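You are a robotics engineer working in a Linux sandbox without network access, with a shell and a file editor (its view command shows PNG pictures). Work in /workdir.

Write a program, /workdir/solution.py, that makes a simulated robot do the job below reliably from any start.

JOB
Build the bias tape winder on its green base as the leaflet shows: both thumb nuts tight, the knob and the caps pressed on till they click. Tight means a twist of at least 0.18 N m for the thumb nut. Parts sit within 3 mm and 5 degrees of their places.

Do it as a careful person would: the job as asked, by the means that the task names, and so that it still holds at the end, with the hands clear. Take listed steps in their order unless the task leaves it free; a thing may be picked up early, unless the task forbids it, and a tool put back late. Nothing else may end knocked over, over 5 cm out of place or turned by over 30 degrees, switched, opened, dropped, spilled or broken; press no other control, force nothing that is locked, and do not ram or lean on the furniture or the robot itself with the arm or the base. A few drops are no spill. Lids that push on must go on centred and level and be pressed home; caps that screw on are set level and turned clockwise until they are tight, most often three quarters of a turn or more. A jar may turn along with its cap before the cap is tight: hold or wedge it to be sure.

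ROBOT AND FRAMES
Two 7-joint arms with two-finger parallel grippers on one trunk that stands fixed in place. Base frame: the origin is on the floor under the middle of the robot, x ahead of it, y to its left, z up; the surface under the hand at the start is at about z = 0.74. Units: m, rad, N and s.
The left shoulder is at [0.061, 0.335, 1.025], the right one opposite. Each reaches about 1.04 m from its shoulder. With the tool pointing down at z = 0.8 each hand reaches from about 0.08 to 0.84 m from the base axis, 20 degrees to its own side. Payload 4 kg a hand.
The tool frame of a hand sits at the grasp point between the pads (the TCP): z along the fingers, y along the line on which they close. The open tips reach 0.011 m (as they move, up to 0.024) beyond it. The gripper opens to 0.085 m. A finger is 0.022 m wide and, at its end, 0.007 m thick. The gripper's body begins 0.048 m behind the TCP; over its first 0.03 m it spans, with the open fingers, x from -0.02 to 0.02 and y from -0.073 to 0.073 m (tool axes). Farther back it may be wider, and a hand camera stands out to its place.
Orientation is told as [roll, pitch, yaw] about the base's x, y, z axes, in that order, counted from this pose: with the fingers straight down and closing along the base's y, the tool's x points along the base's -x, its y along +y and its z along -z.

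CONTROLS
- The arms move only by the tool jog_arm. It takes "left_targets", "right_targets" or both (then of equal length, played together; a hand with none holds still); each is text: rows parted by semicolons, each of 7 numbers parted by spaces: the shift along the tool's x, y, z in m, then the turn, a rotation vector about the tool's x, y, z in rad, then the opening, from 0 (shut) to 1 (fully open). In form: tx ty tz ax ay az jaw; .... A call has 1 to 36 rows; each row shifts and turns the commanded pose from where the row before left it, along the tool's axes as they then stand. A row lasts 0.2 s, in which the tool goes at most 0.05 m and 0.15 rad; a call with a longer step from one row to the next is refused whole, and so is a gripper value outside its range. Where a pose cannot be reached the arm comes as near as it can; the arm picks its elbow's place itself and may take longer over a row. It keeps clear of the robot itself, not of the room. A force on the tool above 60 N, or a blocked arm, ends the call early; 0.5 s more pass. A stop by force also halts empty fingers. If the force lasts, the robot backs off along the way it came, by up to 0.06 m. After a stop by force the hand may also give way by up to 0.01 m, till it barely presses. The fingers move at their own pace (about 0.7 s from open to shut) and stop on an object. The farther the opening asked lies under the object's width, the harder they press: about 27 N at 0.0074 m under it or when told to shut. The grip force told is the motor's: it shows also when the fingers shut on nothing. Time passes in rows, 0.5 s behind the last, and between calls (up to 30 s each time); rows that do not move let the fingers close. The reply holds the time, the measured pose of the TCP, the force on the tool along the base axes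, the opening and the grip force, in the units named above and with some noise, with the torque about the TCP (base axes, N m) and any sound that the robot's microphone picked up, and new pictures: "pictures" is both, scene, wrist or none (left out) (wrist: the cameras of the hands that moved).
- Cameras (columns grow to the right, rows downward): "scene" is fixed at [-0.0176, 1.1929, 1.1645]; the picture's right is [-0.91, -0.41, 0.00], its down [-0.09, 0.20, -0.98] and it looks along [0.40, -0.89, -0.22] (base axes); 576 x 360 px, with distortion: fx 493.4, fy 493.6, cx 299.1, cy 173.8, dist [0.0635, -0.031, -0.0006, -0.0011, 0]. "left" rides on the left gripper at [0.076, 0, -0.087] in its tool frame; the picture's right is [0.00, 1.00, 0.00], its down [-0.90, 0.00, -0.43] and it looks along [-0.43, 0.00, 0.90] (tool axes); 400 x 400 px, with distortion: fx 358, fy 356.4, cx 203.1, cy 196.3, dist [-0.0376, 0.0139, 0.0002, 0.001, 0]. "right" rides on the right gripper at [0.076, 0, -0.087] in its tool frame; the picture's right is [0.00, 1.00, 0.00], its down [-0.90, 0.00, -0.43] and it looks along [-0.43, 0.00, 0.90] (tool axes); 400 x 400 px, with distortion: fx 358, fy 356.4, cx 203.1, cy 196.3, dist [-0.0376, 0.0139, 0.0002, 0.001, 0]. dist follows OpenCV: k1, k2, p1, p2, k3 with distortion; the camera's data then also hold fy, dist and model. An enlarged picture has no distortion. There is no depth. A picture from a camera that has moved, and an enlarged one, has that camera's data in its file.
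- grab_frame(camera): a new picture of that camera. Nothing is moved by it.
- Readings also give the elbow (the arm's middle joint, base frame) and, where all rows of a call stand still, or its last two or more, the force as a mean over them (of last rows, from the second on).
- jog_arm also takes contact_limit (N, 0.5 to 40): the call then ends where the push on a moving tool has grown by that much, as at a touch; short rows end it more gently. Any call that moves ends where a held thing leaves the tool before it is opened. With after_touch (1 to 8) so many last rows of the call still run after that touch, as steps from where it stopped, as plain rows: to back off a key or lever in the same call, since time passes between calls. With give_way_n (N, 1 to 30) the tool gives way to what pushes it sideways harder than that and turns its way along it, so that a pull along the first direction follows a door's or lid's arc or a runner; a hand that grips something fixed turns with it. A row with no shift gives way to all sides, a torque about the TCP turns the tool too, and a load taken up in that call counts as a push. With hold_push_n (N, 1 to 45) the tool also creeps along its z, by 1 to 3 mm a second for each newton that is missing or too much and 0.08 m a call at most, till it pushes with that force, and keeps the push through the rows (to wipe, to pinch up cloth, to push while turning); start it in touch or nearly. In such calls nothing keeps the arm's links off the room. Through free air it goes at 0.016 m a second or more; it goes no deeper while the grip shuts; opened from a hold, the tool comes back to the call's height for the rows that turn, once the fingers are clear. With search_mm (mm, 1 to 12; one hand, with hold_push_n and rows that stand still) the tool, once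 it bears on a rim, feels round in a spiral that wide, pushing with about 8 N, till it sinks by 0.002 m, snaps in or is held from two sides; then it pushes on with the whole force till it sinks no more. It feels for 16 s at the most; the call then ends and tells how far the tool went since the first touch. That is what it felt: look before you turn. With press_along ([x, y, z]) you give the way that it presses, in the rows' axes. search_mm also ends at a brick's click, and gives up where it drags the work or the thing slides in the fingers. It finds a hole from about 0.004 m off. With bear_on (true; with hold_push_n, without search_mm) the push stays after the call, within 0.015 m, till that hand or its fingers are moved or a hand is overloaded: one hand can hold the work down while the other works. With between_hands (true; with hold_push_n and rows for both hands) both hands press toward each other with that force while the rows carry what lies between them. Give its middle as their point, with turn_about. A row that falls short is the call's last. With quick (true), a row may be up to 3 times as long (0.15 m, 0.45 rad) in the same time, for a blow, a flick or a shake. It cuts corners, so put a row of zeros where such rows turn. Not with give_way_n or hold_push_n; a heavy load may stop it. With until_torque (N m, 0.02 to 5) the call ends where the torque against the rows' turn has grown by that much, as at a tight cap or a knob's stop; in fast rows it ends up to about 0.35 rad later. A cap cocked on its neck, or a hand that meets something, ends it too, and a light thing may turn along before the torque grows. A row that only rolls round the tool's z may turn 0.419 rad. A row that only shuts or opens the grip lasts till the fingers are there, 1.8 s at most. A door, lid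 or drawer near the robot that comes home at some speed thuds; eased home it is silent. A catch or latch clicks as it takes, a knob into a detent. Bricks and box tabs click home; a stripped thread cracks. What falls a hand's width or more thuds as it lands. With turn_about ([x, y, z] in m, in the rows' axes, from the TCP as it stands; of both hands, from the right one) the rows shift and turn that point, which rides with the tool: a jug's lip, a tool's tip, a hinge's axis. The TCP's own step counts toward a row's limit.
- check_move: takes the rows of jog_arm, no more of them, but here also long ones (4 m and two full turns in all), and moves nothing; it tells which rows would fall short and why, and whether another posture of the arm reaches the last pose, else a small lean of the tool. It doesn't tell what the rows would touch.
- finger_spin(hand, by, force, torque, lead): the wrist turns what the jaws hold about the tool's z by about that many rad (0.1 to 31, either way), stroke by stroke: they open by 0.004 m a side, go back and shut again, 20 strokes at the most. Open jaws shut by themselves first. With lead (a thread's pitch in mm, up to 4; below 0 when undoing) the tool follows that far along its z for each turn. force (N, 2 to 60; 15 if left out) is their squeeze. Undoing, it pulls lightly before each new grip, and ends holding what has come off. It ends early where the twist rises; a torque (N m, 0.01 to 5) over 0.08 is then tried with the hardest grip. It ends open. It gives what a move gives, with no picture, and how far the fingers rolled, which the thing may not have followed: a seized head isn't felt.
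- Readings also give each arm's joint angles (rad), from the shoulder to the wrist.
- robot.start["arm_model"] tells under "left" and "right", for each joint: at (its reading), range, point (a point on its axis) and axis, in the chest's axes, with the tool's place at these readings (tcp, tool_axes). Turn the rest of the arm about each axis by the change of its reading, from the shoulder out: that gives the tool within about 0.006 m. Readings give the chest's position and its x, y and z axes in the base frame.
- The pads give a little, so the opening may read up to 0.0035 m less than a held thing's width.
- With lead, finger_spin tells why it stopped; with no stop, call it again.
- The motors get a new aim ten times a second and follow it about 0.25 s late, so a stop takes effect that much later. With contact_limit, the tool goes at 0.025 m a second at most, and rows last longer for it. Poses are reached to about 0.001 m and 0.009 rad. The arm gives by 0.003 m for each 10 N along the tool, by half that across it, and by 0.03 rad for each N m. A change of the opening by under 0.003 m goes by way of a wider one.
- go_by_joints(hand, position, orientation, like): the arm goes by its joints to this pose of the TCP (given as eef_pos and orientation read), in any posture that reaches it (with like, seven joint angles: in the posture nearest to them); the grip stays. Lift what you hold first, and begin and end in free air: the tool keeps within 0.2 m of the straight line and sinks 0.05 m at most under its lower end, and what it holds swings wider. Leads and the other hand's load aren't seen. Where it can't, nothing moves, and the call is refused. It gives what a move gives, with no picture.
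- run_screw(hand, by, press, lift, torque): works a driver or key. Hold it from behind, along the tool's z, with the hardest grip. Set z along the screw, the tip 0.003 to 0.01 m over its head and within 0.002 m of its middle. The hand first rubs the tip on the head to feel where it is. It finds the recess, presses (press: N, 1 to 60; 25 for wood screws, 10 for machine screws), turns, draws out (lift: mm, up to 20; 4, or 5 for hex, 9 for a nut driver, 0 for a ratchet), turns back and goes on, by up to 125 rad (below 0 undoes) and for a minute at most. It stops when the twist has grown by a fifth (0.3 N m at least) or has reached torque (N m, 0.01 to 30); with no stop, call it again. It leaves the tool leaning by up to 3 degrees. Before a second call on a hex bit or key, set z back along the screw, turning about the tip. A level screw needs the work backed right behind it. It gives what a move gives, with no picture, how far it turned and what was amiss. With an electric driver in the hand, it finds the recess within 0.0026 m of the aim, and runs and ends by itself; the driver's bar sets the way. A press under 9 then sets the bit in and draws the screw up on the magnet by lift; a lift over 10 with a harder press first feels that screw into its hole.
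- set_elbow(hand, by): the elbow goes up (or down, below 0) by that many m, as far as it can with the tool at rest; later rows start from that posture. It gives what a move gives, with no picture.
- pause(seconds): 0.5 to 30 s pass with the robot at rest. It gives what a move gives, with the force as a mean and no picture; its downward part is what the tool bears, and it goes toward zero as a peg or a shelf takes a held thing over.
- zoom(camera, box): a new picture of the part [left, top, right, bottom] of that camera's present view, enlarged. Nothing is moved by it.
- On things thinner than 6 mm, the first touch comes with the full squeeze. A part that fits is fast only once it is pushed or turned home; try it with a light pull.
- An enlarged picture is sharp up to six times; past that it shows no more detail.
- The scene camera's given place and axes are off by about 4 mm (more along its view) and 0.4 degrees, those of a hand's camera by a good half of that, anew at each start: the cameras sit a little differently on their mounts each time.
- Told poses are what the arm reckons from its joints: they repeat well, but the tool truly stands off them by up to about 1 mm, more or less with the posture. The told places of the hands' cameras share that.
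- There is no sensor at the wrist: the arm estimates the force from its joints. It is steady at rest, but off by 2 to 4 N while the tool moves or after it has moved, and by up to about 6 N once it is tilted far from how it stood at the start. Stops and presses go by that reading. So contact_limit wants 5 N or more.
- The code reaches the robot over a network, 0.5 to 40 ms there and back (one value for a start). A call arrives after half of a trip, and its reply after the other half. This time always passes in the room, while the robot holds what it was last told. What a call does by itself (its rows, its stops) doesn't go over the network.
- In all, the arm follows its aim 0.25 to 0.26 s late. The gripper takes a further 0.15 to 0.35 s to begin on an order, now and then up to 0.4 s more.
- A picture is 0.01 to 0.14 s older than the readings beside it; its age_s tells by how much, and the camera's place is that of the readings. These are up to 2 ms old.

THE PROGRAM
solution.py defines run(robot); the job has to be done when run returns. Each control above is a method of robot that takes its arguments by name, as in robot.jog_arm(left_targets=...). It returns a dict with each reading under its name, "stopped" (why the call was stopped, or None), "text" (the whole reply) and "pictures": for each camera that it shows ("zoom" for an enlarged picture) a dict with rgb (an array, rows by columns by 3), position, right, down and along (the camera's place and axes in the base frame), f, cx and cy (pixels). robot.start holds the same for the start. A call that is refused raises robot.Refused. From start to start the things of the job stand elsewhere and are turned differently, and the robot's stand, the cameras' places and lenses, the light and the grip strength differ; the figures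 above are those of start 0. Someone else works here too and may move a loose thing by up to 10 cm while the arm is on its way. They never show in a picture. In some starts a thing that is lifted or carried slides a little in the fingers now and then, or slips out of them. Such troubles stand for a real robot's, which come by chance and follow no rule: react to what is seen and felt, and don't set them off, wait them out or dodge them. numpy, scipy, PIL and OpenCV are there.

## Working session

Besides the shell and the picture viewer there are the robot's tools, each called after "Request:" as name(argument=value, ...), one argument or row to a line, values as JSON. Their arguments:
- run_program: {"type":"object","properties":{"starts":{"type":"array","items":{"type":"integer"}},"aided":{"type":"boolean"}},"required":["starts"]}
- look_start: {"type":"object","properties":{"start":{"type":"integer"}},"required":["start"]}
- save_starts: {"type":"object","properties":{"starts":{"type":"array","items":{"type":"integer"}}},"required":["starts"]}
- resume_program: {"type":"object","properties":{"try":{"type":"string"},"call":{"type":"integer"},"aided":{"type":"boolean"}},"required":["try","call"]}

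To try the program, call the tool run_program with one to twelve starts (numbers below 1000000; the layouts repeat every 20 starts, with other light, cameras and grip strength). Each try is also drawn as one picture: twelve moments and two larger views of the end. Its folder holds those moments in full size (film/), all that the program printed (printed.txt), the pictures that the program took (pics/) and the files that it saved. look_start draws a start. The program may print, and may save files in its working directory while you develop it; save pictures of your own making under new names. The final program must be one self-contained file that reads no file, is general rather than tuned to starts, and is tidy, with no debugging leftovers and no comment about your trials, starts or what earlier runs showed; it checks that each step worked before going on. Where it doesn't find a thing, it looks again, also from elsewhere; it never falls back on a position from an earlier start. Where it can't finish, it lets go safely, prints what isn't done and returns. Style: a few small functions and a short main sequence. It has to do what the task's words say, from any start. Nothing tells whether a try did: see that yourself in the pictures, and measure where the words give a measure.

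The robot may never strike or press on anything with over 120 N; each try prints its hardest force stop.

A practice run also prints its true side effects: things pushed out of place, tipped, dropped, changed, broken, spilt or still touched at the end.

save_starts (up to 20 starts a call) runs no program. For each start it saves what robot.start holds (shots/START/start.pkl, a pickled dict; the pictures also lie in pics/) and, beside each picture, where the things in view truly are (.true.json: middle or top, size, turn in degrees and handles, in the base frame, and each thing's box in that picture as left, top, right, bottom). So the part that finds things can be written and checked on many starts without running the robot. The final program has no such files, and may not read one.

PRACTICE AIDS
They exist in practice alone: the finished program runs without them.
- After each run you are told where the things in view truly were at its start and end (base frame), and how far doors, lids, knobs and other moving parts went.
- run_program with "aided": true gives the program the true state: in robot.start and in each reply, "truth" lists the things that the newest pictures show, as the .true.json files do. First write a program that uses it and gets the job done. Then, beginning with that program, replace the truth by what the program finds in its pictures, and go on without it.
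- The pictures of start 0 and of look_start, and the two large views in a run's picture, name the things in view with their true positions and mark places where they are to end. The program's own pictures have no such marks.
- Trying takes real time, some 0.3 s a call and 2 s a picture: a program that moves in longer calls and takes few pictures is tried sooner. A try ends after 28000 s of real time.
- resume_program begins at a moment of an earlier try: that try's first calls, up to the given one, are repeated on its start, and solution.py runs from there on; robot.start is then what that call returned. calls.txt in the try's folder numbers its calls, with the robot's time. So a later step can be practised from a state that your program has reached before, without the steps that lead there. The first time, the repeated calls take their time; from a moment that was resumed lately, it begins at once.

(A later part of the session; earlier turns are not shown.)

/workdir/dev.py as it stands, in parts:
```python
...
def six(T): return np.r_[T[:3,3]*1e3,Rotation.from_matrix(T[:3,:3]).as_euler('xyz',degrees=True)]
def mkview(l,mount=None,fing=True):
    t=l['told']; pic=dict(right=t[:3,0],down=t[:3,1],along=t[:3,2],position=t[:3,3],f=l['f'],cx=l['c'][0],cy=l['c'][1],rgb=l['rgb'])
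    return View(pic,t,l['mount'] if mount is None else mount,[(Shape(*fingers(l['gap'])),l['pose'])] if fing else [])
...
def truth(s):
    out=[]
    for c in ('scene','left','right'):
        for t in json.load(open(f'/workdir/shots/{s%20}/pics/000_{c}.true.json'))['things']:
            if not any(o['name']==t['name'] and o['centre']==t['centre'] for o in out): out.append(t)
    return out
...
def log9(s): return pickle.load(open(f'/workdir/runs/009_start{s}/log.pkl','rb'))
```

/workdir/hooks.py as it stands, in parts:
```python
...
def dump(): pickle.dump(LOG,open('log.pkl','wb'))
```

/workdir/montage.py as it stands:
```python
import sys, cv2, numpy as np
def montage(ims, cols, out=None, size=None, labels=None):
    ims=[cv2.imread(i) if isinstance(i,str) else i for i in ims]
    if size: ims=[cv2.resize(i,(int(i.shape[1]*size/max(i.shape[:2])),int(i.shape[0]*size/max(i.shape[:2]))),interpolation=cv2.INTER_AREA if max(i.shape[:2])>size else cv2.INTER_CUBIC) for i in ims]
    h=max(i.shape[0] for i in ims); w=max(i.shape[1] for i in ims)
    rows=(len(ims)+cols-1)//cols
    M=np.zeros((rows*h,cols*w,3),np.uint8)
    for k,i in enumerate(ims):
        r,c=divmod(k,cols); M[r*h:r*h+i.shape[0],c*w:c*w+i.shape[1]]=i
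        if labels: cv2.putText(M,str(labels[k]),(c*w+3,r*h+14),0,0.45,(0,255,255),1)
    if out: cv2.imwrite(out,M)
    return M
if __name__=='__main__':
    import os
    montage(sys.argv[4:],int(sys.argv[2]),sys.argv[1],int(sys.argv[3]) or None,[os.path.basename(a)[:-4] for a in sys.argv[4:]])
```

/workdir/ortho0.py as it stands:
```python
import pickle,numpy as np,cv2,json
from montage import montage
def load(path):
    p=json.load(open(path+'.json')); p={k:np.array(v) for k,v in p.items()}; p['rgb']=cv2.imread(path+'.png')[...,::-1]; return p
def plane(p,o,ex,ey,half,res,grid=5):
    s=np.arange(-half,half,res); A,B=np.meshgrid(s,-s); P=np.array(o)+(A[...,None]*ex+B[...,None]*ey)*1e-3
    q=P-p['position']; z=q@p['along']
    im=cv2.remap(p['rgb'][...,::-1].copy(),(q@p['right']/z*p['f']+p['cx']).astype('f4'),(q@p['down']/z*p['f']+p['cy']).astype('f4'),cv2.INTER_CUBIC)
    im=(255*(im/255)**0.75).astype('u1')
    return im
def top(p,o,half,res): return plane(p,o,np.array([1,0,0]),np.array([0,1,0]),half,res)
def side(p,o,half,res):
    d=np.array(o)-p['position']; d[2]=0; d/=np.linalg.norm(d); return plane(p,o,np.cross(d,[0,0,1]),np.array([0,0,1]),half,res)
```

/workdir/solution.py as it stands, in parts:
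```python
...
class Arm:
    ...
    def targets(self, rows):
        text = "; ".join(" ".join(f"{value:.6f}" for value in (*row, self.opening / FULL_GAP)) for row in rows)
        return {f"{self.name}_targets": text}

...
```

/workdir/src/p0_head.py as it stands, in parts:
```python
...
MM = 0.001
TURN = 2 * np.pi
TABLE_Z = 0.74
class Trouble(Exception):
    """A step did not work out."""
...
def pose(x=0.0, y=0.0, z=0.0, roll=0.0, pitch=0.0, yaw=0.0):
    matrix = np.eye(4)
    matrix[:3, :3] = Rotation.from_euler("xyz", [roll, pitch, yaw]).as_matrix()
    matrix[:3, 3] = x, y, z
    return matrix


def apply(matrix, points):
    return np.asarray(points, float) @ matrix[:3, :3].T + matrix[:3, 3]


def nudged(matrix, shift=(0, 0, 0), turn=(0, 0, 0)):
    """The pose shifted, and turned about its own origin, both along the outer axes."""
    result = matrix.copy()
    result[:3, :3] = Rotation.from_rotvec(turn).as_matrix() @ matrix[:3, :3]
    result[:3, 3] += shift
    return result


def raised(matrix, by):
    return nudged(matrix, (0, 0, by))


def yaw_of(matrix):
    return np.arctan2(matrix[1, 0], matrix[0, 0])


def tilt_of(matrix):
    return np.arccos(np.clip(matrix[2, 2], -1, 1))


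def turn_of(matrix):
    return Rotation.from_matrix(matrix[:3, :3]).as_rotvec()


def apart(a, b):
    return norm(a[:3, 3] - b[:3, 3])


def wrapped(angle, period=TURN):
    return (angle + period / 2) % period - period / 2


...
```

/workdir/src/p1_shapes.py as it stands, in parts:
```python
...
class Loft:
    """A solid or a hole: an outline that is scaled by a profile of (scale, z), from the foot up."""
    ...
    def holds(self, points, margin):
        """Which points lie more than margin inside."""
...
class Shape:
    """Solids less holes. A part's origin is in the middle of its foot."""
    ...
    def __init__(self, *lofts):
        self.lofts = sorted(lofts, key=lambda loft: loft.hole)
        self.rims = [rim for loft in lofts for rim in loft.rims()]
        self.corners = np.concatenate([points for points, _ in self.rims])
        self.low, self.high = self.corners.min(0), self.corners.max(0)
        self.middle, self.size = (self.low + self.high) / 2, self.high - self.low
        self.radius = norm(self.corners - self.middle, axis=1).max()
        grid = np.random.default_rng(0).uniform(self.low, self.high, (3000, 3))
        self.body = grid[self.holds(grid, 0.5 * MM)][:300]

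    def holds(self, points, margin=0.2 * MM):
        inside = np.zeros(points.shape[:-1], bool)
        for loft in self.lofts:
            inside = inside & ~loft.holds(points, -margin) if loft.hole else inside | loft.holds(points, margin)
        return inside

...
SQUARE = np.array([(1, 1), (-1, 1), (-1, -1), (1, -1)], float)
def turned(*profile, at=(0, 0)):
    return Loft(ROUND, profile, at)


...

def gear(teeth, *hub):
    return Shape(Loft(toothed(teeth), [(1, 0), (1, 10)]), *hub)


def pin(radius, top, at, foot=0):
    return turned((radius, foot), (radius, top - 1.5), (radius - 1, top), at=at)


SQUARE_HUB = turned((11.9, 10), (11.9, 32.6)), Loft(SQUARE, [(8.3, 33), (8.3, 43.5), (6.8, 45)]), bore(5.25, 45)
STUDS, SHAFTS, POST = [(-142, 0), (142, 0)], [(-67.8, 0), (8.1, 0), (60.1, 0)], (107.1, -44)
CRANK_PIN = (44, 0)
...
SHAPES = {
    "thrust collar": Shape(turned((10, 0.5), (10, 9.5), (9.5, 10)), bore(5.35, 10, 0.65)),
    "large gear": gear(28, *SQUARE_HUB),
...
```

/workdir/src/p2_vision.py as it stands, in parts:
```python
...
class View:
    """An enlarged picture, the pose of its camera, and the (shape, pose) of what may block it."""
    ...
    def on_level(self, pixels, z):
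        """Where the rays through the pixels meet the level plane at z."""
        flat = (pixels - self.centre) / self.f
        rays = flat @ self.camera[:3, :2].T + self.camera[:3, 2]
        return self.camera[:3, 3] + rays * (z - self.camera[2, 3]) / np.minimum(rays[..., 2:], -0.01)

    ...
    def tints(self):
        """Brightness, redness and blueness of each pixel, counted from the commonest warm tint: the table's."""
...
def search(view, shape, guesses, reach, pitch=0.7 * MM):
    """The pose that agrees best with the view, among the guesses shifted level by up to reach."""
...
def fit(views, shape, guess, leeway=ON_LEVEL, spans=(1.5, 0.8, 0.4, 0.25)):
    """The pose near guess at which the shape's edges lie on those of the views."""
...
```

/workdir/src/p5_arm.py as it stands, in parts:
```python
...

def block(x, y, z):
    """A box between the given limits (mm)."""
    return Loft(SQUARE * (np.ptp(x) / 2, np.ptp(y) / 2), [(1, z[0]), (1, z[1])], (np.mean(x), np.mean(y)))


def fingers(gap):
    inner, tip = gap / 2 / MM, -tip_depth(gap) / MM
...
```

View /workdir/v/s.png

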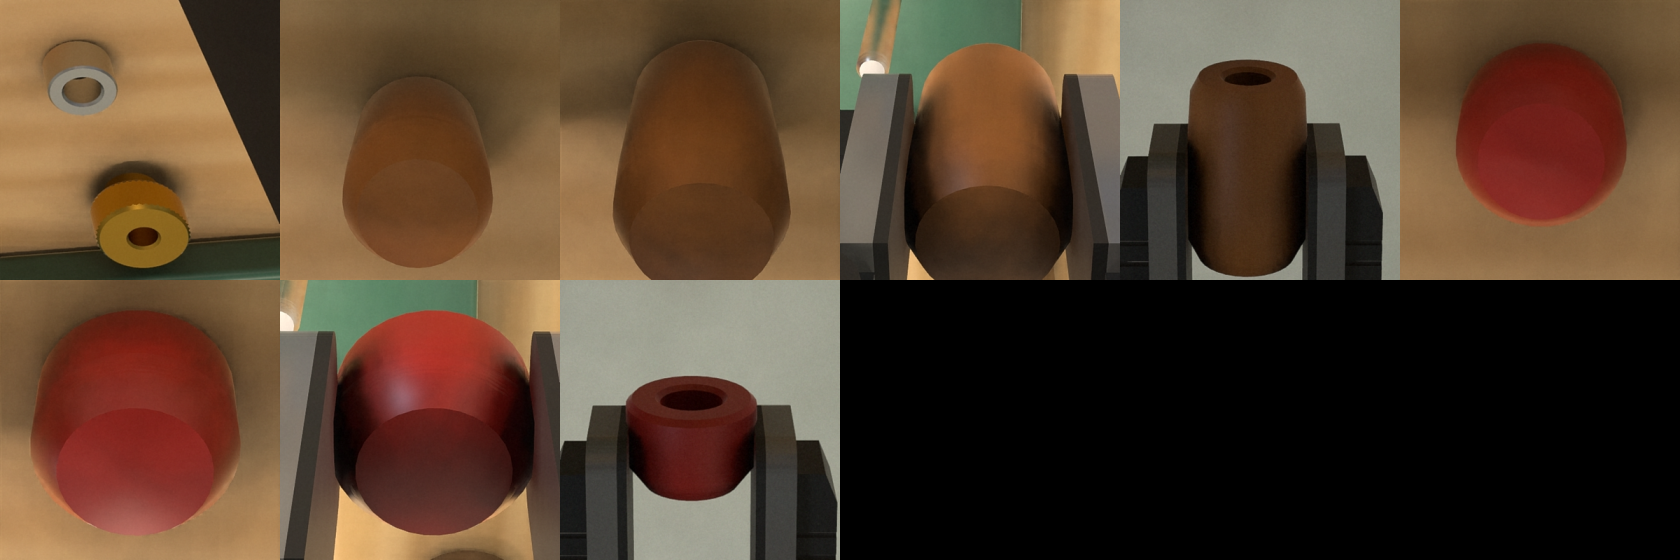

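```bash
cd /workdir && cat > src/p3_parts.py <<'E'
# ---------------------------------------------------------------- the kit

def tint(bright=(-9, 9), red=(-9, 9), blue=(-9, 9)):
    """The lower and upper limits of a tint."""
    return tuple(np.array([bright, red, blue], float).T)


def grey(*bright):
    return tint(bright, (-0.28, -0.04), (0.08, 0.45))


@dataclass(eq=False)
class Kind:
    """A kind of thing: how it looks and how it is held (mm)."""
    name: str
    tints: list
    symmetry: int = 0      # how often in a turn it looks the same; 0 if it is round
    width: float = 0       # between the pads
    tip: float = 0         # height of the fingertips over its foot
    sturdy: bool = True    # whether it stands the full squeeze

    def __post_init__(self):
        self.shape = SHAPES[self.name]


BASE = Kind("base", [tint(red=(-9, -0.28), blue=(0, 0.35))], 1)
LEAFLET = Kind("leaflet", [grey(0.1, 9)], 1)
PLATE = Kind("bridge plate", [grey(-0.3, 9)], 1, 38, 1.5)
UPPER_FLANGE = Kind("upper reel flange", [grey(0, 9)], 0, 22, 5)
LOWER_FLANGE = Kind("lower reel flange", [tint(red=(0.2, 9), blue=(-9, 0.08))], 4, 32.8, 5)
LARGE_GEAR = Kind("large gear", [grey(-0.3, 9)], 4, 23.8, 22)
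IDLER = Kind("idler gear", [tint(red=(-9, -0.25), blue=(0.38, 9))], 22, 23.8, 13)
CRANK = Kind("crank arm", [grey(-9, 0.1)], 1, 34, 2)
NUT = Kind("thumb nut", [tint(red=(-9, 0.18), blue=(-9, -0.18)), tint((0.33, 9))], 0, 27.6, 4)
SMALL_GEAR = Kind("small gear", [tint(red=(-0.2, 0.2), blue=(-9, -0.25))], 4, 23.8, 22)
CORE = Kind("reel core", [tint((-9, dark), (-0.08, 0.12), (-0.15, 0.12)) for dark in (-0.2, -0.4, -0.6)],
            0, 40.6, 8, sturdy=False)
KNOB = Kind("knob", [tint(red=(0.08, 0.3), blue=(-0.25, 0.12))], 0, 22.4, 10)
PILLAR = Kind("bridge pillar", [tint((-9, -0.45), (-0.28, -0.02), (0.06, 0.45))], 0, 18, 8)
ROLLER = Kind("guide roller", [tint(red=(-0.1, 9), blue=(0.42, 9))], 0, 18, 2)
CAP = Kind("cap", [tint(red=(0.25, 9), blue=(0.12, 9))], 0, 21.8, 3)
COLLAR = Kind("thrust collar", [grey(-0.8, 9)], 0, 20, 2)

# The surest to tell come first: what has been found is blotted out before the next kind is looked for.
BIG_KINDS = PLATE, UPPER_FLANGE, LOWER_FLANGE, LARGE_GEAR
SMALL_KINDS = IDLER, CRANK, NUT, SMALL_GEAR, CORE, KNOB, PILLAR, ROLLER, CAP, COLLAR


@dataclass(eq=False)
class Seat:
    """A part's place on the base (mm)."""
    kind: Kind
    at: tuple
    foot: float
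    gates: tuple           # the tops of the pins that the part goes over
    yaw: float = 0
    driver: Kind = None    # the part that it has to be in step with,
    ratio: float = 1       # and how far it turns with that
    offset: float = 0      # from the axis that it turns round


SEATS = [
    *[Seat(COLLAR, at, 0, (top,)) for at, top in zip(SHAFTS, SHAFT_TOPS)],
    Seat(LARGE_GEAR, SHAFTS[0], 10, SHAFT_TOPS[:1]),
    Seat(IDLER, SHAFTS[1], 10, SHAFT_TOPS[1:2], TURN / 44, LARGE_GEAR, -28 / 22),
    Seat(SMALL_GEAR, SHAFTS[2], 10, SHAFT_TOPS[2:], 0, IDLER, -22 / 12),
    *[Seat(PILLAR, at, 0, (STUD_TOP,)) for at in STUDS],
    Seat(PLATE, (0, 0), 33, (SHAFT_TOPS[2], STUD_TOP)),
    *[Seat(NUT, at, 41, (STUD_TOP,)) for at in STUDS],
    Seat(ROLLER, POST, 41, (POST_TOP,)),
    Seat(CRANK, SHAFTS[0], 43, SHAFT_TOPS[:1], driver=LARGE_GEAR),
    Seat(LOWER_FLANGE, SHAFTS[2], 43, SHAFT_TOPS[2:], driver=SMALL_GEAR),
    Seat(KNOB, SHAFTS[0], 56, (76,), driver=CRANK, offset=CRANK_PIN[0]),
    Seat(CORE, SHAFTS[2], 46.5, SHAFT_TOPS[2:]),
    Seat(UPPER_FLANGE, SHAFTS[2], 71.5, SHAFT_TOPS[2:]),
    Seat(CAP, SHAFTS[0], 56.5, SHAFT_TOPS[:1]),
    Seat(CAP, SHAFTS[2], 88.5, SHAFT_TOPS[2:]),
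]


@dataclass(eq=False)
class Thing:
    kind: Kind
    place: np.ndarray
    seat: Seat = None      # where it has been mounted

    @property
    def middle(self):
        return apply(self.place, self.kind.shape.middle)


E
python - <<'E'
s=open('src/p1_shapes.py').read()
s=s[:s.index('STUDS, SHAFTS, POST =')]+'''STUDS, STUD_TOP = [(-142.1, 0), (142.1, 0)], 55.3
SHAFTS, SHAFT_TOPS = [(-67.8, 0), (8.1, 0), (60.1, 0)], (67.3, 45.3, 99.3)
POST, POST_TOP = (107.1, -44), 76.2
CRANK_PIN = (44, 0)

SHAPES = {
    "base": Shape(Loft(SQUARE * (167, 55.6), [(1, -13), (1, -1.2)], at=(0, -6)),
                  *[pin(3.9, STUD_TOP, at) for at in STUDS], *[pin(4.95, top, at) for at, top in zip(SHAFTS, SHAFT_TOPS)],
                  turned((6.9, 0), (6.9, 40.5), at=POST), pin(3, POST_TOP, POST, foot=41),
                  *[turned((3.95, 0), (3.95, 1.6), at=at) for at in product((-155.2, 155.2), (-50, 38))]),
    "leaflet": Shape(*[block((-215, 215), (0.58 * z - 2, 160), (z, z + 20)) for z in range(0, 260, 20)]),
'''+s[s.index('    "thrust collar": Shape'):]
s=s.replace('''def gear(teeth''','''def block(x, y, z):
    """A box between the given limits."""
    return Loft(SQUARE * (np.ptp(x) / 2, np.ptp(y) / 2), [(1, z[0]), (1, z[1])], (np.mean(x), np.mean(y)))


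def gear(teeth''')
s=s.replace('''        self.body = grid[self.holds(grid, 0.5 * MM)][:300]
''','''        self.body = grid[self.holds(grid, 0.5 * MM)][:300]
        self.cloud = self.corners[np.unique(self.corners // (4 * MM), axis=0, return_index=True)[1]]
''')
open('src/p1_shapes.py','w').write(s)
E
cat > src/p4_find.py <<'E'
# ---------------------------------------------------------------- finding things in pictures

TABLE_TOP = (-0.448, -0.197), (0.464, 0.42)  # two corners, in the axes of the base that is screwed to it


def patches(view, tints, z, area):
    """The outlines, on the level z, of the patches of the picture that have one of the tints."""
    for low, high in tints:
        mask = cv2.morphologyEx(cv2.inRange(view.tints, low, high) * area, cv2.MORPH_OPEN, np.ones((3, 3)))
        for outline in cv2.findContours(mask, cv2.RETR_EXTERNAL, cv2.CHAIN_APPROX_NONE)[0]:
            if len(outline) > 25:
                yield view.on_level(outline[:, 0], z)


def spins(kind, place):
    """The pose turned about the thing's middle, in fine steps till it looks the same again."""
    period = TURN / kind.symmetry if kind.symmetry else 0
    count = int(period * kind.shape.size[0] / (10 * MM))
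    middle = pose(*kind.shape.middle)
    return [place @ middle @ pose(yaw=step * period / (2 * count + 1)) @ inv(middle) for step in range(-count, count + 1)]


def guesses_from(patch, kind, level):
    """The poses in which a thing of this kind could make the patch. A long thing may show one end only."""
    shape = kind.shape
    (x, y), sides, angle = cv2.minAreaRect(patch[:, :2].astype(np.float32))
    if not (0.4 * shape.size[0] < max(sides) < 2.2 * shape.radius + 0.012 and 0.55 * shape.size[1] < min(sides)):
        return []
    from_middle = pose(*-shape.middle[:2])
    if shape.radius < 0.1:
        return spins(kind, pose(x, y, level) @ from_middle)
    yaw, slack = np.radians(angle + 90 * (sides[1] > sides[0])), (shape.size[0] - max(sides)) / 2
    return [pose(x, y, level, yaw=yaw + flip + twist) @ pose(end * slack) @ from_middle
            for flip in (0, np.pi) for end in (-1, 1) for twist in (-0.02, 0, 0.02)]


def spot(view, kind, level=TABLE_Z, area=1):
    """Where the view may show a thing of this kind: pairs of agreement and pose."""
    for patch in patches(view, kind.tints, level + kind.shape.body[:, 2].mean(), area):
        guesses = guesses_from(patch, kind, level)
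        if guesses:
            place = fit([view], kind.shape, search(view, kind.shape, guesses, 10 * MM, 1.1 * MM), spans=(1.2, 0.7))
            yield view.agreement(kind.shape, place)[0], place


def unexplained(view, kit, things):
    """The mask of the pixels that show the table top, or something on it that is none of the things."""
    pixels = np.dstack(np.meshgrid(*map(np.arange, view.rgb.shape[1::-1])))
    area = cv2.inRange(apply(inv(kit), view.on_level(pixels, TABLE_Z))[..., :2], *TABLE_TOP) // 255
    for thing in things:
        for loft in thing.kind.shape.lofts:
            outline = cv2.convexHull(view.pixels(apply(thing.place, loft.rings.reshape(-1, 3))).astype(np.int32))
            cv2.polylines(cv2.fillConvexPoly(area, outline, 0), [outline], True, 0, 3)
    return area


def find_parts(views, kind, kit, things):
    """Adds to the things those parts of this kind that are missing from them and show in the views."""
    missing = sum(seat.kind is kind for seat in SEATS) - sum(thing.kind is kind for thing in things)
    if missing:
        found = [pair for view in views for pair in spot(view, kind, area=unexplained(view, kit, things))]
        for agreement, place in sorted(found, key=lambda pair: -pair[0]):
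            twin = any(thing.kind is kind and apart(thing.place, place) < kind.shape.size[0] for thing in things)
            if missing and agreement > 0.28 and not twin:
                things.append(Thing(kind, place))
                missing -= 1


def find_leaflet(views, kit, things):
    """Adds the leaflet to the things: its foot is the straight front edge of what is white behind the base."""
    white = [patch for view in views for patch in patches(view, LEAFLET.tints, TABLE_Z, unexplained(view, kit, things))
             if norm(np.ptp(patch, axis=0)) > 0.06 and patch[:, 0].min() > kit[0, 3] + 0.1]
    if white:
        edges = []
        for yaw in np.arange(-0.3, 0.3, 0.005) + yaw_of(kit):
            points = apply(pose(yaw=-yaw), np.concatenate(white))
            edges.append((points[points[:, 1] < np.percentile(points[:, 1], 0.3) + 5 * MM], yaw))
        edge, yaw = max(edges, key=lambda pair: len(pair[0]))
        things.append(Thing(LEAFLET, pose(yaw=yaw) @ pose(*(edge.min(0) + edge.max(0)) / 2)))


def identify(views, kit, things):
    for kind in BIG_KINDS:
        find_parts(views, kind, kit, things)
    if not any(thing.kind is LEAFLET for thing in things):
        find_leaflet(views, kit, things)
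    for kind in SMALL_KINDS:
        find_parts(views, kind, kit, things)


E
cat > t9.py <<'E'
from dev import *
res=pickle.load(open('m9.pkl','rb'))
for s in map(int,sys.argv[1:]):
    L=log9(s); kit=res[s,'right'][1]; T=truth(s); t0=time.time()
    V=[mkview(l,res[s,l['arm']][0]) for l in L if l['tag']=='survey']
    th=[Thing(BASE,kit)]; identify(V,kit,th); bad=[]
    for t in T:
        if t['name'] not in SHAPES: continue
        d=[(norm(h.middle[:2]-t['centre'][:2]),h) for h in th if h.kind.name==t['name']]
        d,h=min(d,key=lambda x:x[0]) if d else (1,None)
        dy=np.degrees(wrapped(yaw_of(h.place)-np.radians(t['yaw']),TURN/h.kind.symmetry)) if h and h.kind.symmetry and h.kind is not IDLER else 0
        if d>0.002 or abs(dy)>2.5: bad.append((t['name'],round(d*1e3,1),round(dy,1)))
    print('start',s,len(th),'%.1f s'%(time.time()-t0),bad,[six(inv(kit)@h.place)[[0,1,5]] for h in th if h.kind is LEAFLET])
    pickle.dump([(h.kind.name,h.place) for h in th],open(f'v/th{s}.pkl','wb'))
E
python t9.py 0 2 4 7 8 9 & python t9.py 10 11 12 18 19; wait
```

```text
start 10 21 19.5 s [] [array([ 27.18, 267.35,   2.29])]
start 11 21 17.0 s [] [array([  7.46, 255.53,   0.  ])]
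start 12 21 19.9 s [] [array([-84.89, 260.09,  -1.43])]
start 18 21 18.9 s [('large gear', np.float64(1.2), np.float64(-25.8))] [array([112.93, 257.86,  -3.15])]
start 19 21 20.1 s [('small gear', np.float64(0.1), np.float64(29.5)), ('lower reel flange', np.float64(1.1), np.float64(3.3))] [array([ -4.2 , 270.5 ,   1.43])]
start 0 21 20.3 s [('large gear', np.float64(0.4), np.float64(12.8))] [array([ 25.71, 261.78,  -0.86])]
start 2 21 18.1 s [] [array([-65.03, 188.51,  -1.43])]
start 4 21 16.7 s [('thrust collar', np.float64(2.5), 0), ('large gear', np.float64(0.6), np.float64(-38.4))] [array([  7.03, 255.43,   0.29])]
start 7 21 18.3 s [('large gear', np.float64(0.3), np.float64(-25.9))] [array([ 31.85, 262.32,  -1.43])]
start 8 21 17.7 s [('large gear', np.float64(0.8), np.float64(-38.8))] [array([ -2.51, 264.56,  -0.29])]
start 9 21 19.1 s [('lower reel flange', np.float64(0.9), np.float64(-3.3))] [array([ -1.01, 265.51,   2.01])]
```

```bash
cd /workdir && python - <<'E'
s=open('src/p1_shapes.py').read()
s=s.replace('''    "thrust collar": Shape''','''    "square hub": Shape(*SQUARE_HUB),
    "thrust collar": Shape''')
open('src/p1_shapes.py','w').write(s)
s=open('src/p3_parts.py').read()
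s=s.replace('''    sturdy: bool''','''    teeth: int = 0
    sturdy: bool''').replace("4, 23.8, 22)\nIDLER","4, 23.8, 22, teeth=28)\nIDLER").replace("22, 23.8, 13)","22, 23.8, 13, teeth=22)").replace("4, 23.8, 22)\nCORE","4, 23.8, 22, teeth=12)\nCORE")
open('src/p3_parts.py','w').write(s)
s=open('src/p4_find.py').read()
s=s.replace('''def spot(view''','''def in_phase(view, kind, place):
    """The pose of a gear, turned by whole teeth so that its square hub agrees with the view too."""
    if kind.teeth <= kind.symmetry:
        return place
    most = kind.teeth // kind.symmetry // 2
    phases = [place @ pose(yaw=tooth * TURN / kind.teeth) for tooth in range(-most, most + 1)]
    return search(view, SHAPES["square hub"], phases, 0)


def spot(view''')
open('src/p4_find.py','w').write(s)
E
cat > src/p5_arm.py <<'E'
# ---------------------------------------------------------------- arms
# A hand's pose has its z up along the fingers and its x away from the camera.

FULL_GAP = 0.085
TRAVEL_Z = 0.935
TO_TOOL = np.array([-1, 1, -1, -1, 1, -1])
UPPER_ARM, FOREARM, WRIST = 0.421, 0.314, (0, 0, 0.31)
EASY_JOINTS = np.array([(-2, 2), (0, 1.9), (-1, 1), (0.35, 2.42), (-1.9, 1.9), (0.15, 1.98), (-2.75, 2.75)])
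STILL = np.zeros(6)


def tip_depth(gap):
    """How far the fingertips reach beyond the TCP."""
    return 0.024 - 0.013 * (max(gap, 0) / FULL_GAP) ** 2.2


def finger_boxes(gap):
    """The limits in x, y and z (mm) of boxes round the fingers."""
    inner, tip = gap / 2 / MM, -tip_depth(gap) / MM
    return [((-width, width), np.sort(side * (inner + np.array(across))), tip + np.array(up)) for side in (-1, 1)
            for width, across, up in ((11.5, (0, 8), (-0.5, 38)), (12, (3, 16), (14, 40)), (19, (5, 32), (34, 75)))]


class Arm:
    """One arm, with the pose that it was last told to take (aim) and its last readings."""

    def __init__(self, robot, name):
        self.robot, self.name, self.side = robot, name, 1 if name == "left" else -1
        self.shoulder = np.array([0.061, 0.335 * self.side, 1.025])
        self.note(robot.start)
        self.lose_aim()
        self.opening = min(self.gap, FULL_GAP)
        self.lens = lens = (robot.start["pictures"].get(name) or robot.grab_frame(camera=name)["pictures"][name])
        axes = Rotation.from_matrix(np.c_[lens["right"], lens["down"], lens["along"]])
        self.camera, self.mount = inv(self.pose) @ pose(*lens["position"], *axes.as_euler("xyz")), np.eye(4)
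        self.park = self.from_polar(0.42, 0.55 * self.side, 1.03, 0, 0, 0)
        self.kit = None   # the pose of the base as this arm measures it

    def note(self, reply):
        self.reply = reply
        self.pose = pose(*reply[f"{self.name}_eef_pos"], *reply[f"{self.name}_orientation"])
        self.gap = reply[f"{self.name}_finger_gap"]
        self.force = np.array(reply[f"{self.name}_force"])
        self.joints = np.array(reply[f"{self.name}_joint angles"])
        return reply

    def lose_aim(self):
        self.aim, self.rests = self.pose, 0

    def track_aim(self):
        """At rest in free air the pose scatters round the aim, so its running mean tells the aim."""
        self.rests = min(self.rests + 1, 5)
        self.aim = nudged(self.aim, (self.pose - self.aim)[:3, 3] / self.rests,
                          turn_of(self.pose @ inv(self.aim)) / self.rests)

    def posture(self, hand):
        """The joint angles for a pose of the hand, with the elbow on top."""
        x, y, z = apply(hand, WRIST) - self.shoulder
        bend = np.arccos(np.clip((x * x + y * y + z * z - UPPER_ARM ** 2 - FOREARM ** 2) / (2 * UPPER_ARM * FOREARM), -1, 1))
        lift = np.arctan2(np.hypot(x, y), z) - np.arctan2(FOREARM * np.sin(bend), UPPER_ARM + FOREARM * np.cos(bend))
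        bearing = np.arctan2(y, x)
        wrist = inv(pose(pitch=lift + bend, yaw=bearing)) @ hand @ pose(roll=np.pi)
        return np.array([-self.side * bearing, lift, 0, bend, self.side * np.arctan2(wrist[1, 2], wrist[0, 2]),
                         tilt_of(wrist), self.side * np.arctan2(wrist[2, 1], -wrist[2, 0])])

    def strain(self, hand):
        """Near 0 for an easy pose, over 1 for one that is out of reach."""
        return np.sum(((self.posture(hand) - EASY_JOINTS.mean(1)) / np.ptp(EASY_JOINTS, axis=1) * 2) ** 8)

    def polar(self, hand):
        """The wrist's radius and bearing from the shoulder; the hand's height, roll, pitch and turn from mid-range."""
        x, y, _ = apply(hand, WRIST) - self.shoulder
        roll, pitch, yaw = Rotation.from_matrix(hand[:3, :3]).as_euler("xyz")
        return np.array([np.hypot(x, y), np.arctan2(y, x), hand[2, 3], roll, pitch, wrapped(yaw - np.arctan2(y, x) - np.pi)])

    def from_polar(self, radius, bearing, z, roll, pitch, twist):
        hand = pose(roll=roll, pitch=pitch, yaw=twist + bearing + np.pi)
        x, y, _ = self.shoulder - apply(hand, WRIST)
        return nudged(hand, (x + radius * np.cos(bearing), y + radius * np.sin(bearing), z))

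    def rows(self, targets, step, turn=0.14):
        """Rows from the aim through the targets, on arcs round the shoulder."""
        way = [self.aim]
        for target in targets:
            start, end = self.polar(way[-1]), self.polar(target)
            change = end - start
            angle = norm(change[3:5]) + abs(change[1] + change[5])
            length = norm([change[0], change[1] * max(start[0], end[0]), change[2]])
            length += norm(WRIST) * (norm(change[3:5]) + abs(change[1] + change[5]) * max(norm(start[3:5]), norm(end[3:5])))
            way += [self.from_polar(*p) for p in np.linspace(start, end, int(max(length / step, angle / turn)) + 2)[1:]]
        moves = [inv(a) @ b for a, b in zip(way, way[1:])]
        return [np.r_[move[:3, 3], turn_of(move)] * TO_TOOL for move in moves]

    def jog(self, rows, **options):
        """Plays rows; tells whether they ran to their end."""
        for first in range(0, len(rows), 36):
            text = "; ".join(" ".join(f"{value:.6f}" for value in (*row, self.opening / FULL_GAP))
                             for row in rows[first:first + 36])
            if self.note(self.robot.jog_arm(**{f"{self.name}_targets": text}, **options))["stopped"]:
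                self.lose_aim()
                return False
        return True

    def move(self, *targets, step=0.045, rest=0, **options):
        """Moves through the targets; tells whether the hand got to the last one."""
        if not self.jog(self.rows(targets, step) + [STILL] * rest, **options):
            return False
        self.aim = targets[-1]
        if apart(self.pose, self.aim) > 0.006 or norm(turn_of(self.pose @ inv(self.aim))) > 0.04:
            self.lose_aim()
            return False
        if rest:
            self.track_aim()
        return True

    def unwind(self, hand):
        """Goes by the joints to a pose in free air, into the posture with the elbow on top."""
        self.note(self.robot.go_by_joints(hand=self.name, position=hand[:3, 3].tolist(), like=self.posture(hand).tolist(),
                                          orientation=Rotation.from_matrix(hand[:3, :3]).as_euler("xyz").tolist()))
        self.lose_aim()

    def travel(self, hand):
        """Goes up to the travelling height, across, and down to the pose."""
        way = [aloft(self.aim), aloft(hand)]
        if not self.move(*way, rest=1) or np.abs(self.joints - self.posture(way[1]))[:5].max() > 1.6:
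            self.unwind(aloft(hand, TRAVEL_Z + 0.05))
        if not self.move(hand, step=0.025, rest=2):
            raise Trouble(f"the {self.name} hand did not get where it should")

    def set_opening(self, gap):
        self.opening = np.clip(gap, 0, FULL_GAP)
        self.jog([STILL] * 2)

    def look(self, point=None, radius=1.0, screens=()):
        """An enlarged picture of the ball round point, or the whole picture."""
        lens, corner, half = self.lens, (0, 0), 200
        if point is not None:
            x, y, z = apply(inv(self.pose @ self.camera @ self.mount), point)
            half = int(np.clip(radius * lens["f"] / z, 50, 200))
            corner = np.clip(np.array([x, y]) / z * lens["f"] + (lens["cx"], lens["cy"]) - half, 0, 400 - 2 * half)
        left, top = map(int, corner)
        reply = self.robot.zoom(camera=self.name, box=[left, top, left + 2 * half, top + 2 * half])
        fingers = Shape(*[block(*box) for box in finger_boxes(self.gap)])
        return View(reply["pictures"]["zoom"], self.pose @ self.camera, self.mount, [(fingers, self.pose), *screens])


def aloft(hand, z=TRAVEL_Z):
    return raised(hand, max(0, z - hand[2, 3]))


E
cat > src/p6_plan.py <<'E'
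# ---------------------------------------------------------------- choosing grips

PALM = 0.048
BODY_BOXES = [((-21, 21), (-45, 45), (48, 80)), ((-40, 40), (-45, 45), (78, 150)), ((-70, 70), (-70, 70), (150, 360)),
              ((-98, -20), (-22, 22), (68, 150))]
FINGER_ROOM = 0.011   # how much wider than a part the fingers open


@dataclass
class Plan:
    cost: float
    arm: Arm
    part: Thing
    grip: np.ndarray      # the pose of the hand in the part's axes
    goal: np.ndarray      # the pose of the part in the base's axes


def grips(kind, leans=(0, -0.2, 0.2, -0.4, 0.4)):
    """Pairs of cost and pose of the hand in the part's axes."""
    yaws = np.linspace(0, TURN, 2 if kind.symmetry == 1 else 24, endpoint=False)
    for lean, yaw in product(leans, yaws):
        tips = pose(z=(kind.tip + 11 * abs(np.sin(lean))) * MM, pitch=lean, yaw=yaw)
        yield 3 * abs(lean), tips @ pose(z=tip_depth(kind.width * MM))


def crowding(hand, gap, clouds):
    """Near 0 if the hand has room among the clouds of points, 3 where it touches one."""
    boxes = np.array(finger_boxes(gap) + BODY_BOXES) * MM
    total = 0
    for cloud in clouds:
        local = apply(inv(hand), cloud)
        local = local[np.abs(local[:, :2]).max(1) < 0.12][:, None]
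        room = np.maximum(boxes[..., 0] - local, local - boxes[..., 1]).max(2).min(initial=1)
        total += 3 * np.exp(-room / (3 * MM))
    return total


def goal_turns(kind):
    count = kind.symmetry or 24
    return [pose(yaw=TURN * step / count) for step in range(count)]


def best_plan(arms, things, part, goals, drop=0.0):
    """The easiest way for one hand to take the part to one of the goals, or None."""
    kit, gap = things[0].place, part.kind.width * MM + FINGER_ROOM
    clouds = [apply(thing.place, thing.kind.shape.cloud) for thing in things if thing is not part]
    known, best = {}, None

    def effort(arm, hand):
        strain = max(arm.strain(hand), arm.strain(aloft(hand)))
        if strain > 1.2:
            return np.inf
        key = (hand.round(4) + 0).tobytes()
        if key not in known:
            known[key] = crowding(hand, gap, clouds)
        return strain + known[key]

    picks = [(cost + effort(arm, part.place @ grip), arm, grip) for cost, grip in grips(part.kind) for arm in arms]
    limit = 9
    for cost, arm, grip in sorted(picks, key=lambda pick: pick[0]):
        for goal, turn in product(goals, goal_turns(part.kind)) if cost < limit else ():
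            total = cost + effort(arm, raised(kit @ goal @ turn @ grip, drop))
            if total < limit:
                limit, best = total, Plan(total, arm, part, grip, goal @ turn)
    return best


E
cat > t12.py <<'E'
from dev import *
K={k.name:k for k in (BASE,LEAFLET)+BIG_KINDS+SMALL_KINDS}
class R: pass
for s in map(int,sys.argv[1:]):
    r=R(); r.start=pickle.load(open(f'shots/{s}/start.pkl','rb')); arms=[Arm(r,n) for n in('left','right')]
    th=[Thing(K[n],P) for n,P in pickle.load(open(f'v/th{s}.pkl','rb'))]; t0=time.time(); out=[]
    for seat in SEATS:
        goal=pose(*np.r_[seat.at,seat.foot]*MM,yaw=seat.yaw)@pose(seat.offset*MM)
        drop=max(0,(seat.gates[0]-seat.foot-seat.kind.tip+4)*MM-tip_depth(seat.kind.width*MM)-PALM)
        ps=[(best_plan(arms,th,p,[goal],drop),p) for p in th if p.kind is seat.kind and not p.seat]
        pl,p=min(ps,key=lambda x:x[0].cost if x[0] else 99)
        out.append(seat.kind.name[-6:]+(' %s%.1f'%(pl.arm.name[0],pl.cost)+('/%.1f'%tilt_of(pl.grip) if tilt_of(pl.grip)>0.01 else '') if pl else ' NONE%s'%p.place[:2,3]))
        p.place=th[0].place@goal; p.seat=seat
    print(s,'%.0fs'%(time.time()-t0),', '.join(out))
E
python t12.py 0 2 4 7 8 9 & python t12.py 10 11 12 18 19; wait
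```

```text
10 13s collar r0.3, collar l0.7/0.2, collar r0.8/0.2, e gear l0.0, r gear l0.1, l gear l0.7, pillar r0.1, pillar l0.8/0.2,  plate r0.3, mb nut r0.7, mb nut l1.5/0.2, roller r0.3, nk arm l0.7, flange r0.5, knob r0.1, l core r0.2, flange r0.6, cap r1.0, cap l0.7
11 12s collar l0.2, collar l0.4, collar l0.8, e gear l0.2, r gear l0.7/0.2, l gear l0.5, pillar l0.1, pillar r0.1,  plate l0.8/0.2, mb nut l0.7, mb nut r0.7, roller r0.3, nk arm l2.4, flange l0.3, knob r0.1, l core r0.2, flange r0.6, cap l1.0, cap r1.0
12 15s collar l0.2, collar l0.4, collar l0.8, e gear l0.0, r gear r0.1, l gear l0.5, pillar l0.1, pillar l0.7/0.2,  plate l0.8, mb nut l0.7, mb nut l1.1, roller r1.0/0.2, nk arm NONE[0.59 0.08], flange r0.3, knob r0.2, l core r0.2, flange r0.6, cap l1.0, cap l0.5
18 15s collar l0.2, collar r0.3, collar l0.6, e gear l0.0, r gear l0.1, l gear l0.7, pillar l0.1, pillar l0.8/0.2,  plate r0.1, mb nut r0.7, mb nut r0.7, roller r0.3, nk arm l1.7/0.2, flange r0.4, knob r1.8/0.4, l core r0.3, flange r0.6, cap r1.0, cap l0.7
19 14s collar l0.2, collar l0.7/0.2, collar l0.8, e gear r0.1, r gear r0.2, l gear l0.5, pillar l0.1, pillar r0.2,  plate l0.1, mb nut r0.7, mb nut l0.7, roller l0.3, nk arm r1.3, flange r0.5, knob l0.1, l core r0.6, flange r0.6, cap r1.0, cap r0.6
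0 14s collar r0.2, collar l0.7/0.2, collar l0.9/0.2, e gear l0.1, r gear l0.1, l gear l1.0/0.2, pillar l0.1, pillar r0.2,  plate r0.2, mb nut r0.7, mb nut l0.7, roller r0.9, nk arm l0.7, flange r0.3, knob l0.8/0.2, l core r0.2, flange r0.6, cap r1.1, cap l0.6
2 15s collar l0.3, collar l0.4, collar l0.6, e gear l0.0, r gear l1.3/0.4, l gear l0.6, pillar l0.1, pillar l0.2,  plate l3.9/0.2, mb nut l0.7, mb nut r0.7, roller r0.3, nk arm l1.1, flange r0.6, knob r0.2, l core r0.2, flange r1.0, cap l1.3, cap r0.5
4 11s collar l0.2, collar l0.4, collar l0.8, e gear l0.1, r gear l0.1, l gear r0.5, pillar l0.1, pillar l0.4,  plate r0.2, mb nut l0.7, mb nut r0.7, roller l0.7, nk arm l1.4, flange r0.4, knob l0.1, l core l0.3, flange r0.6, cap r1.2, cap l0.7
7 16s collar l0.5, collar r0.7/0.2, collar l0.9/0.2, e gear l0.1, r gear l0.1, l gear l0.5, pillar l0.1, pillar l0.1,  plate l0.2, mb nut l0.7, mb nut l1.2/0.2, roller r0.3, nk arm r0.9, flange l0.5, knob l0.1, l core r0.2, flange r0.6, cap l1.1, cap l0.5
8 12s collar l0.3, collar l0.7/0.2, collar l0.8/0.2, e gear l0.1, r gear l1.3/0.4, l gear l0.5, pillar l0.1, pillar l0.7/0.2,  plate r1.0/0.2, mb nut l0.7, mb nut r0.7, roller r0.3, nk arm l0.7, flange r0.3, knob r0.1, l core r1.4/0.4, flange r1.2/0.2, cap r1.1, cap r0.5
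9 13s collar l0.2, collar l0.5, collar l0.6, e gear l0.1, r gear l0.1, l gear l0.8, pillar r0.1, pillar l0.2,  plate l0.3, mb nut r0.7, mb nut r1.1/0.2, roller r0.3, nk arm r7.9/0.2, flange r0.3, knob r0.1, l core r0.2, flange r0.6, cap l1.1, cap r0.9
```

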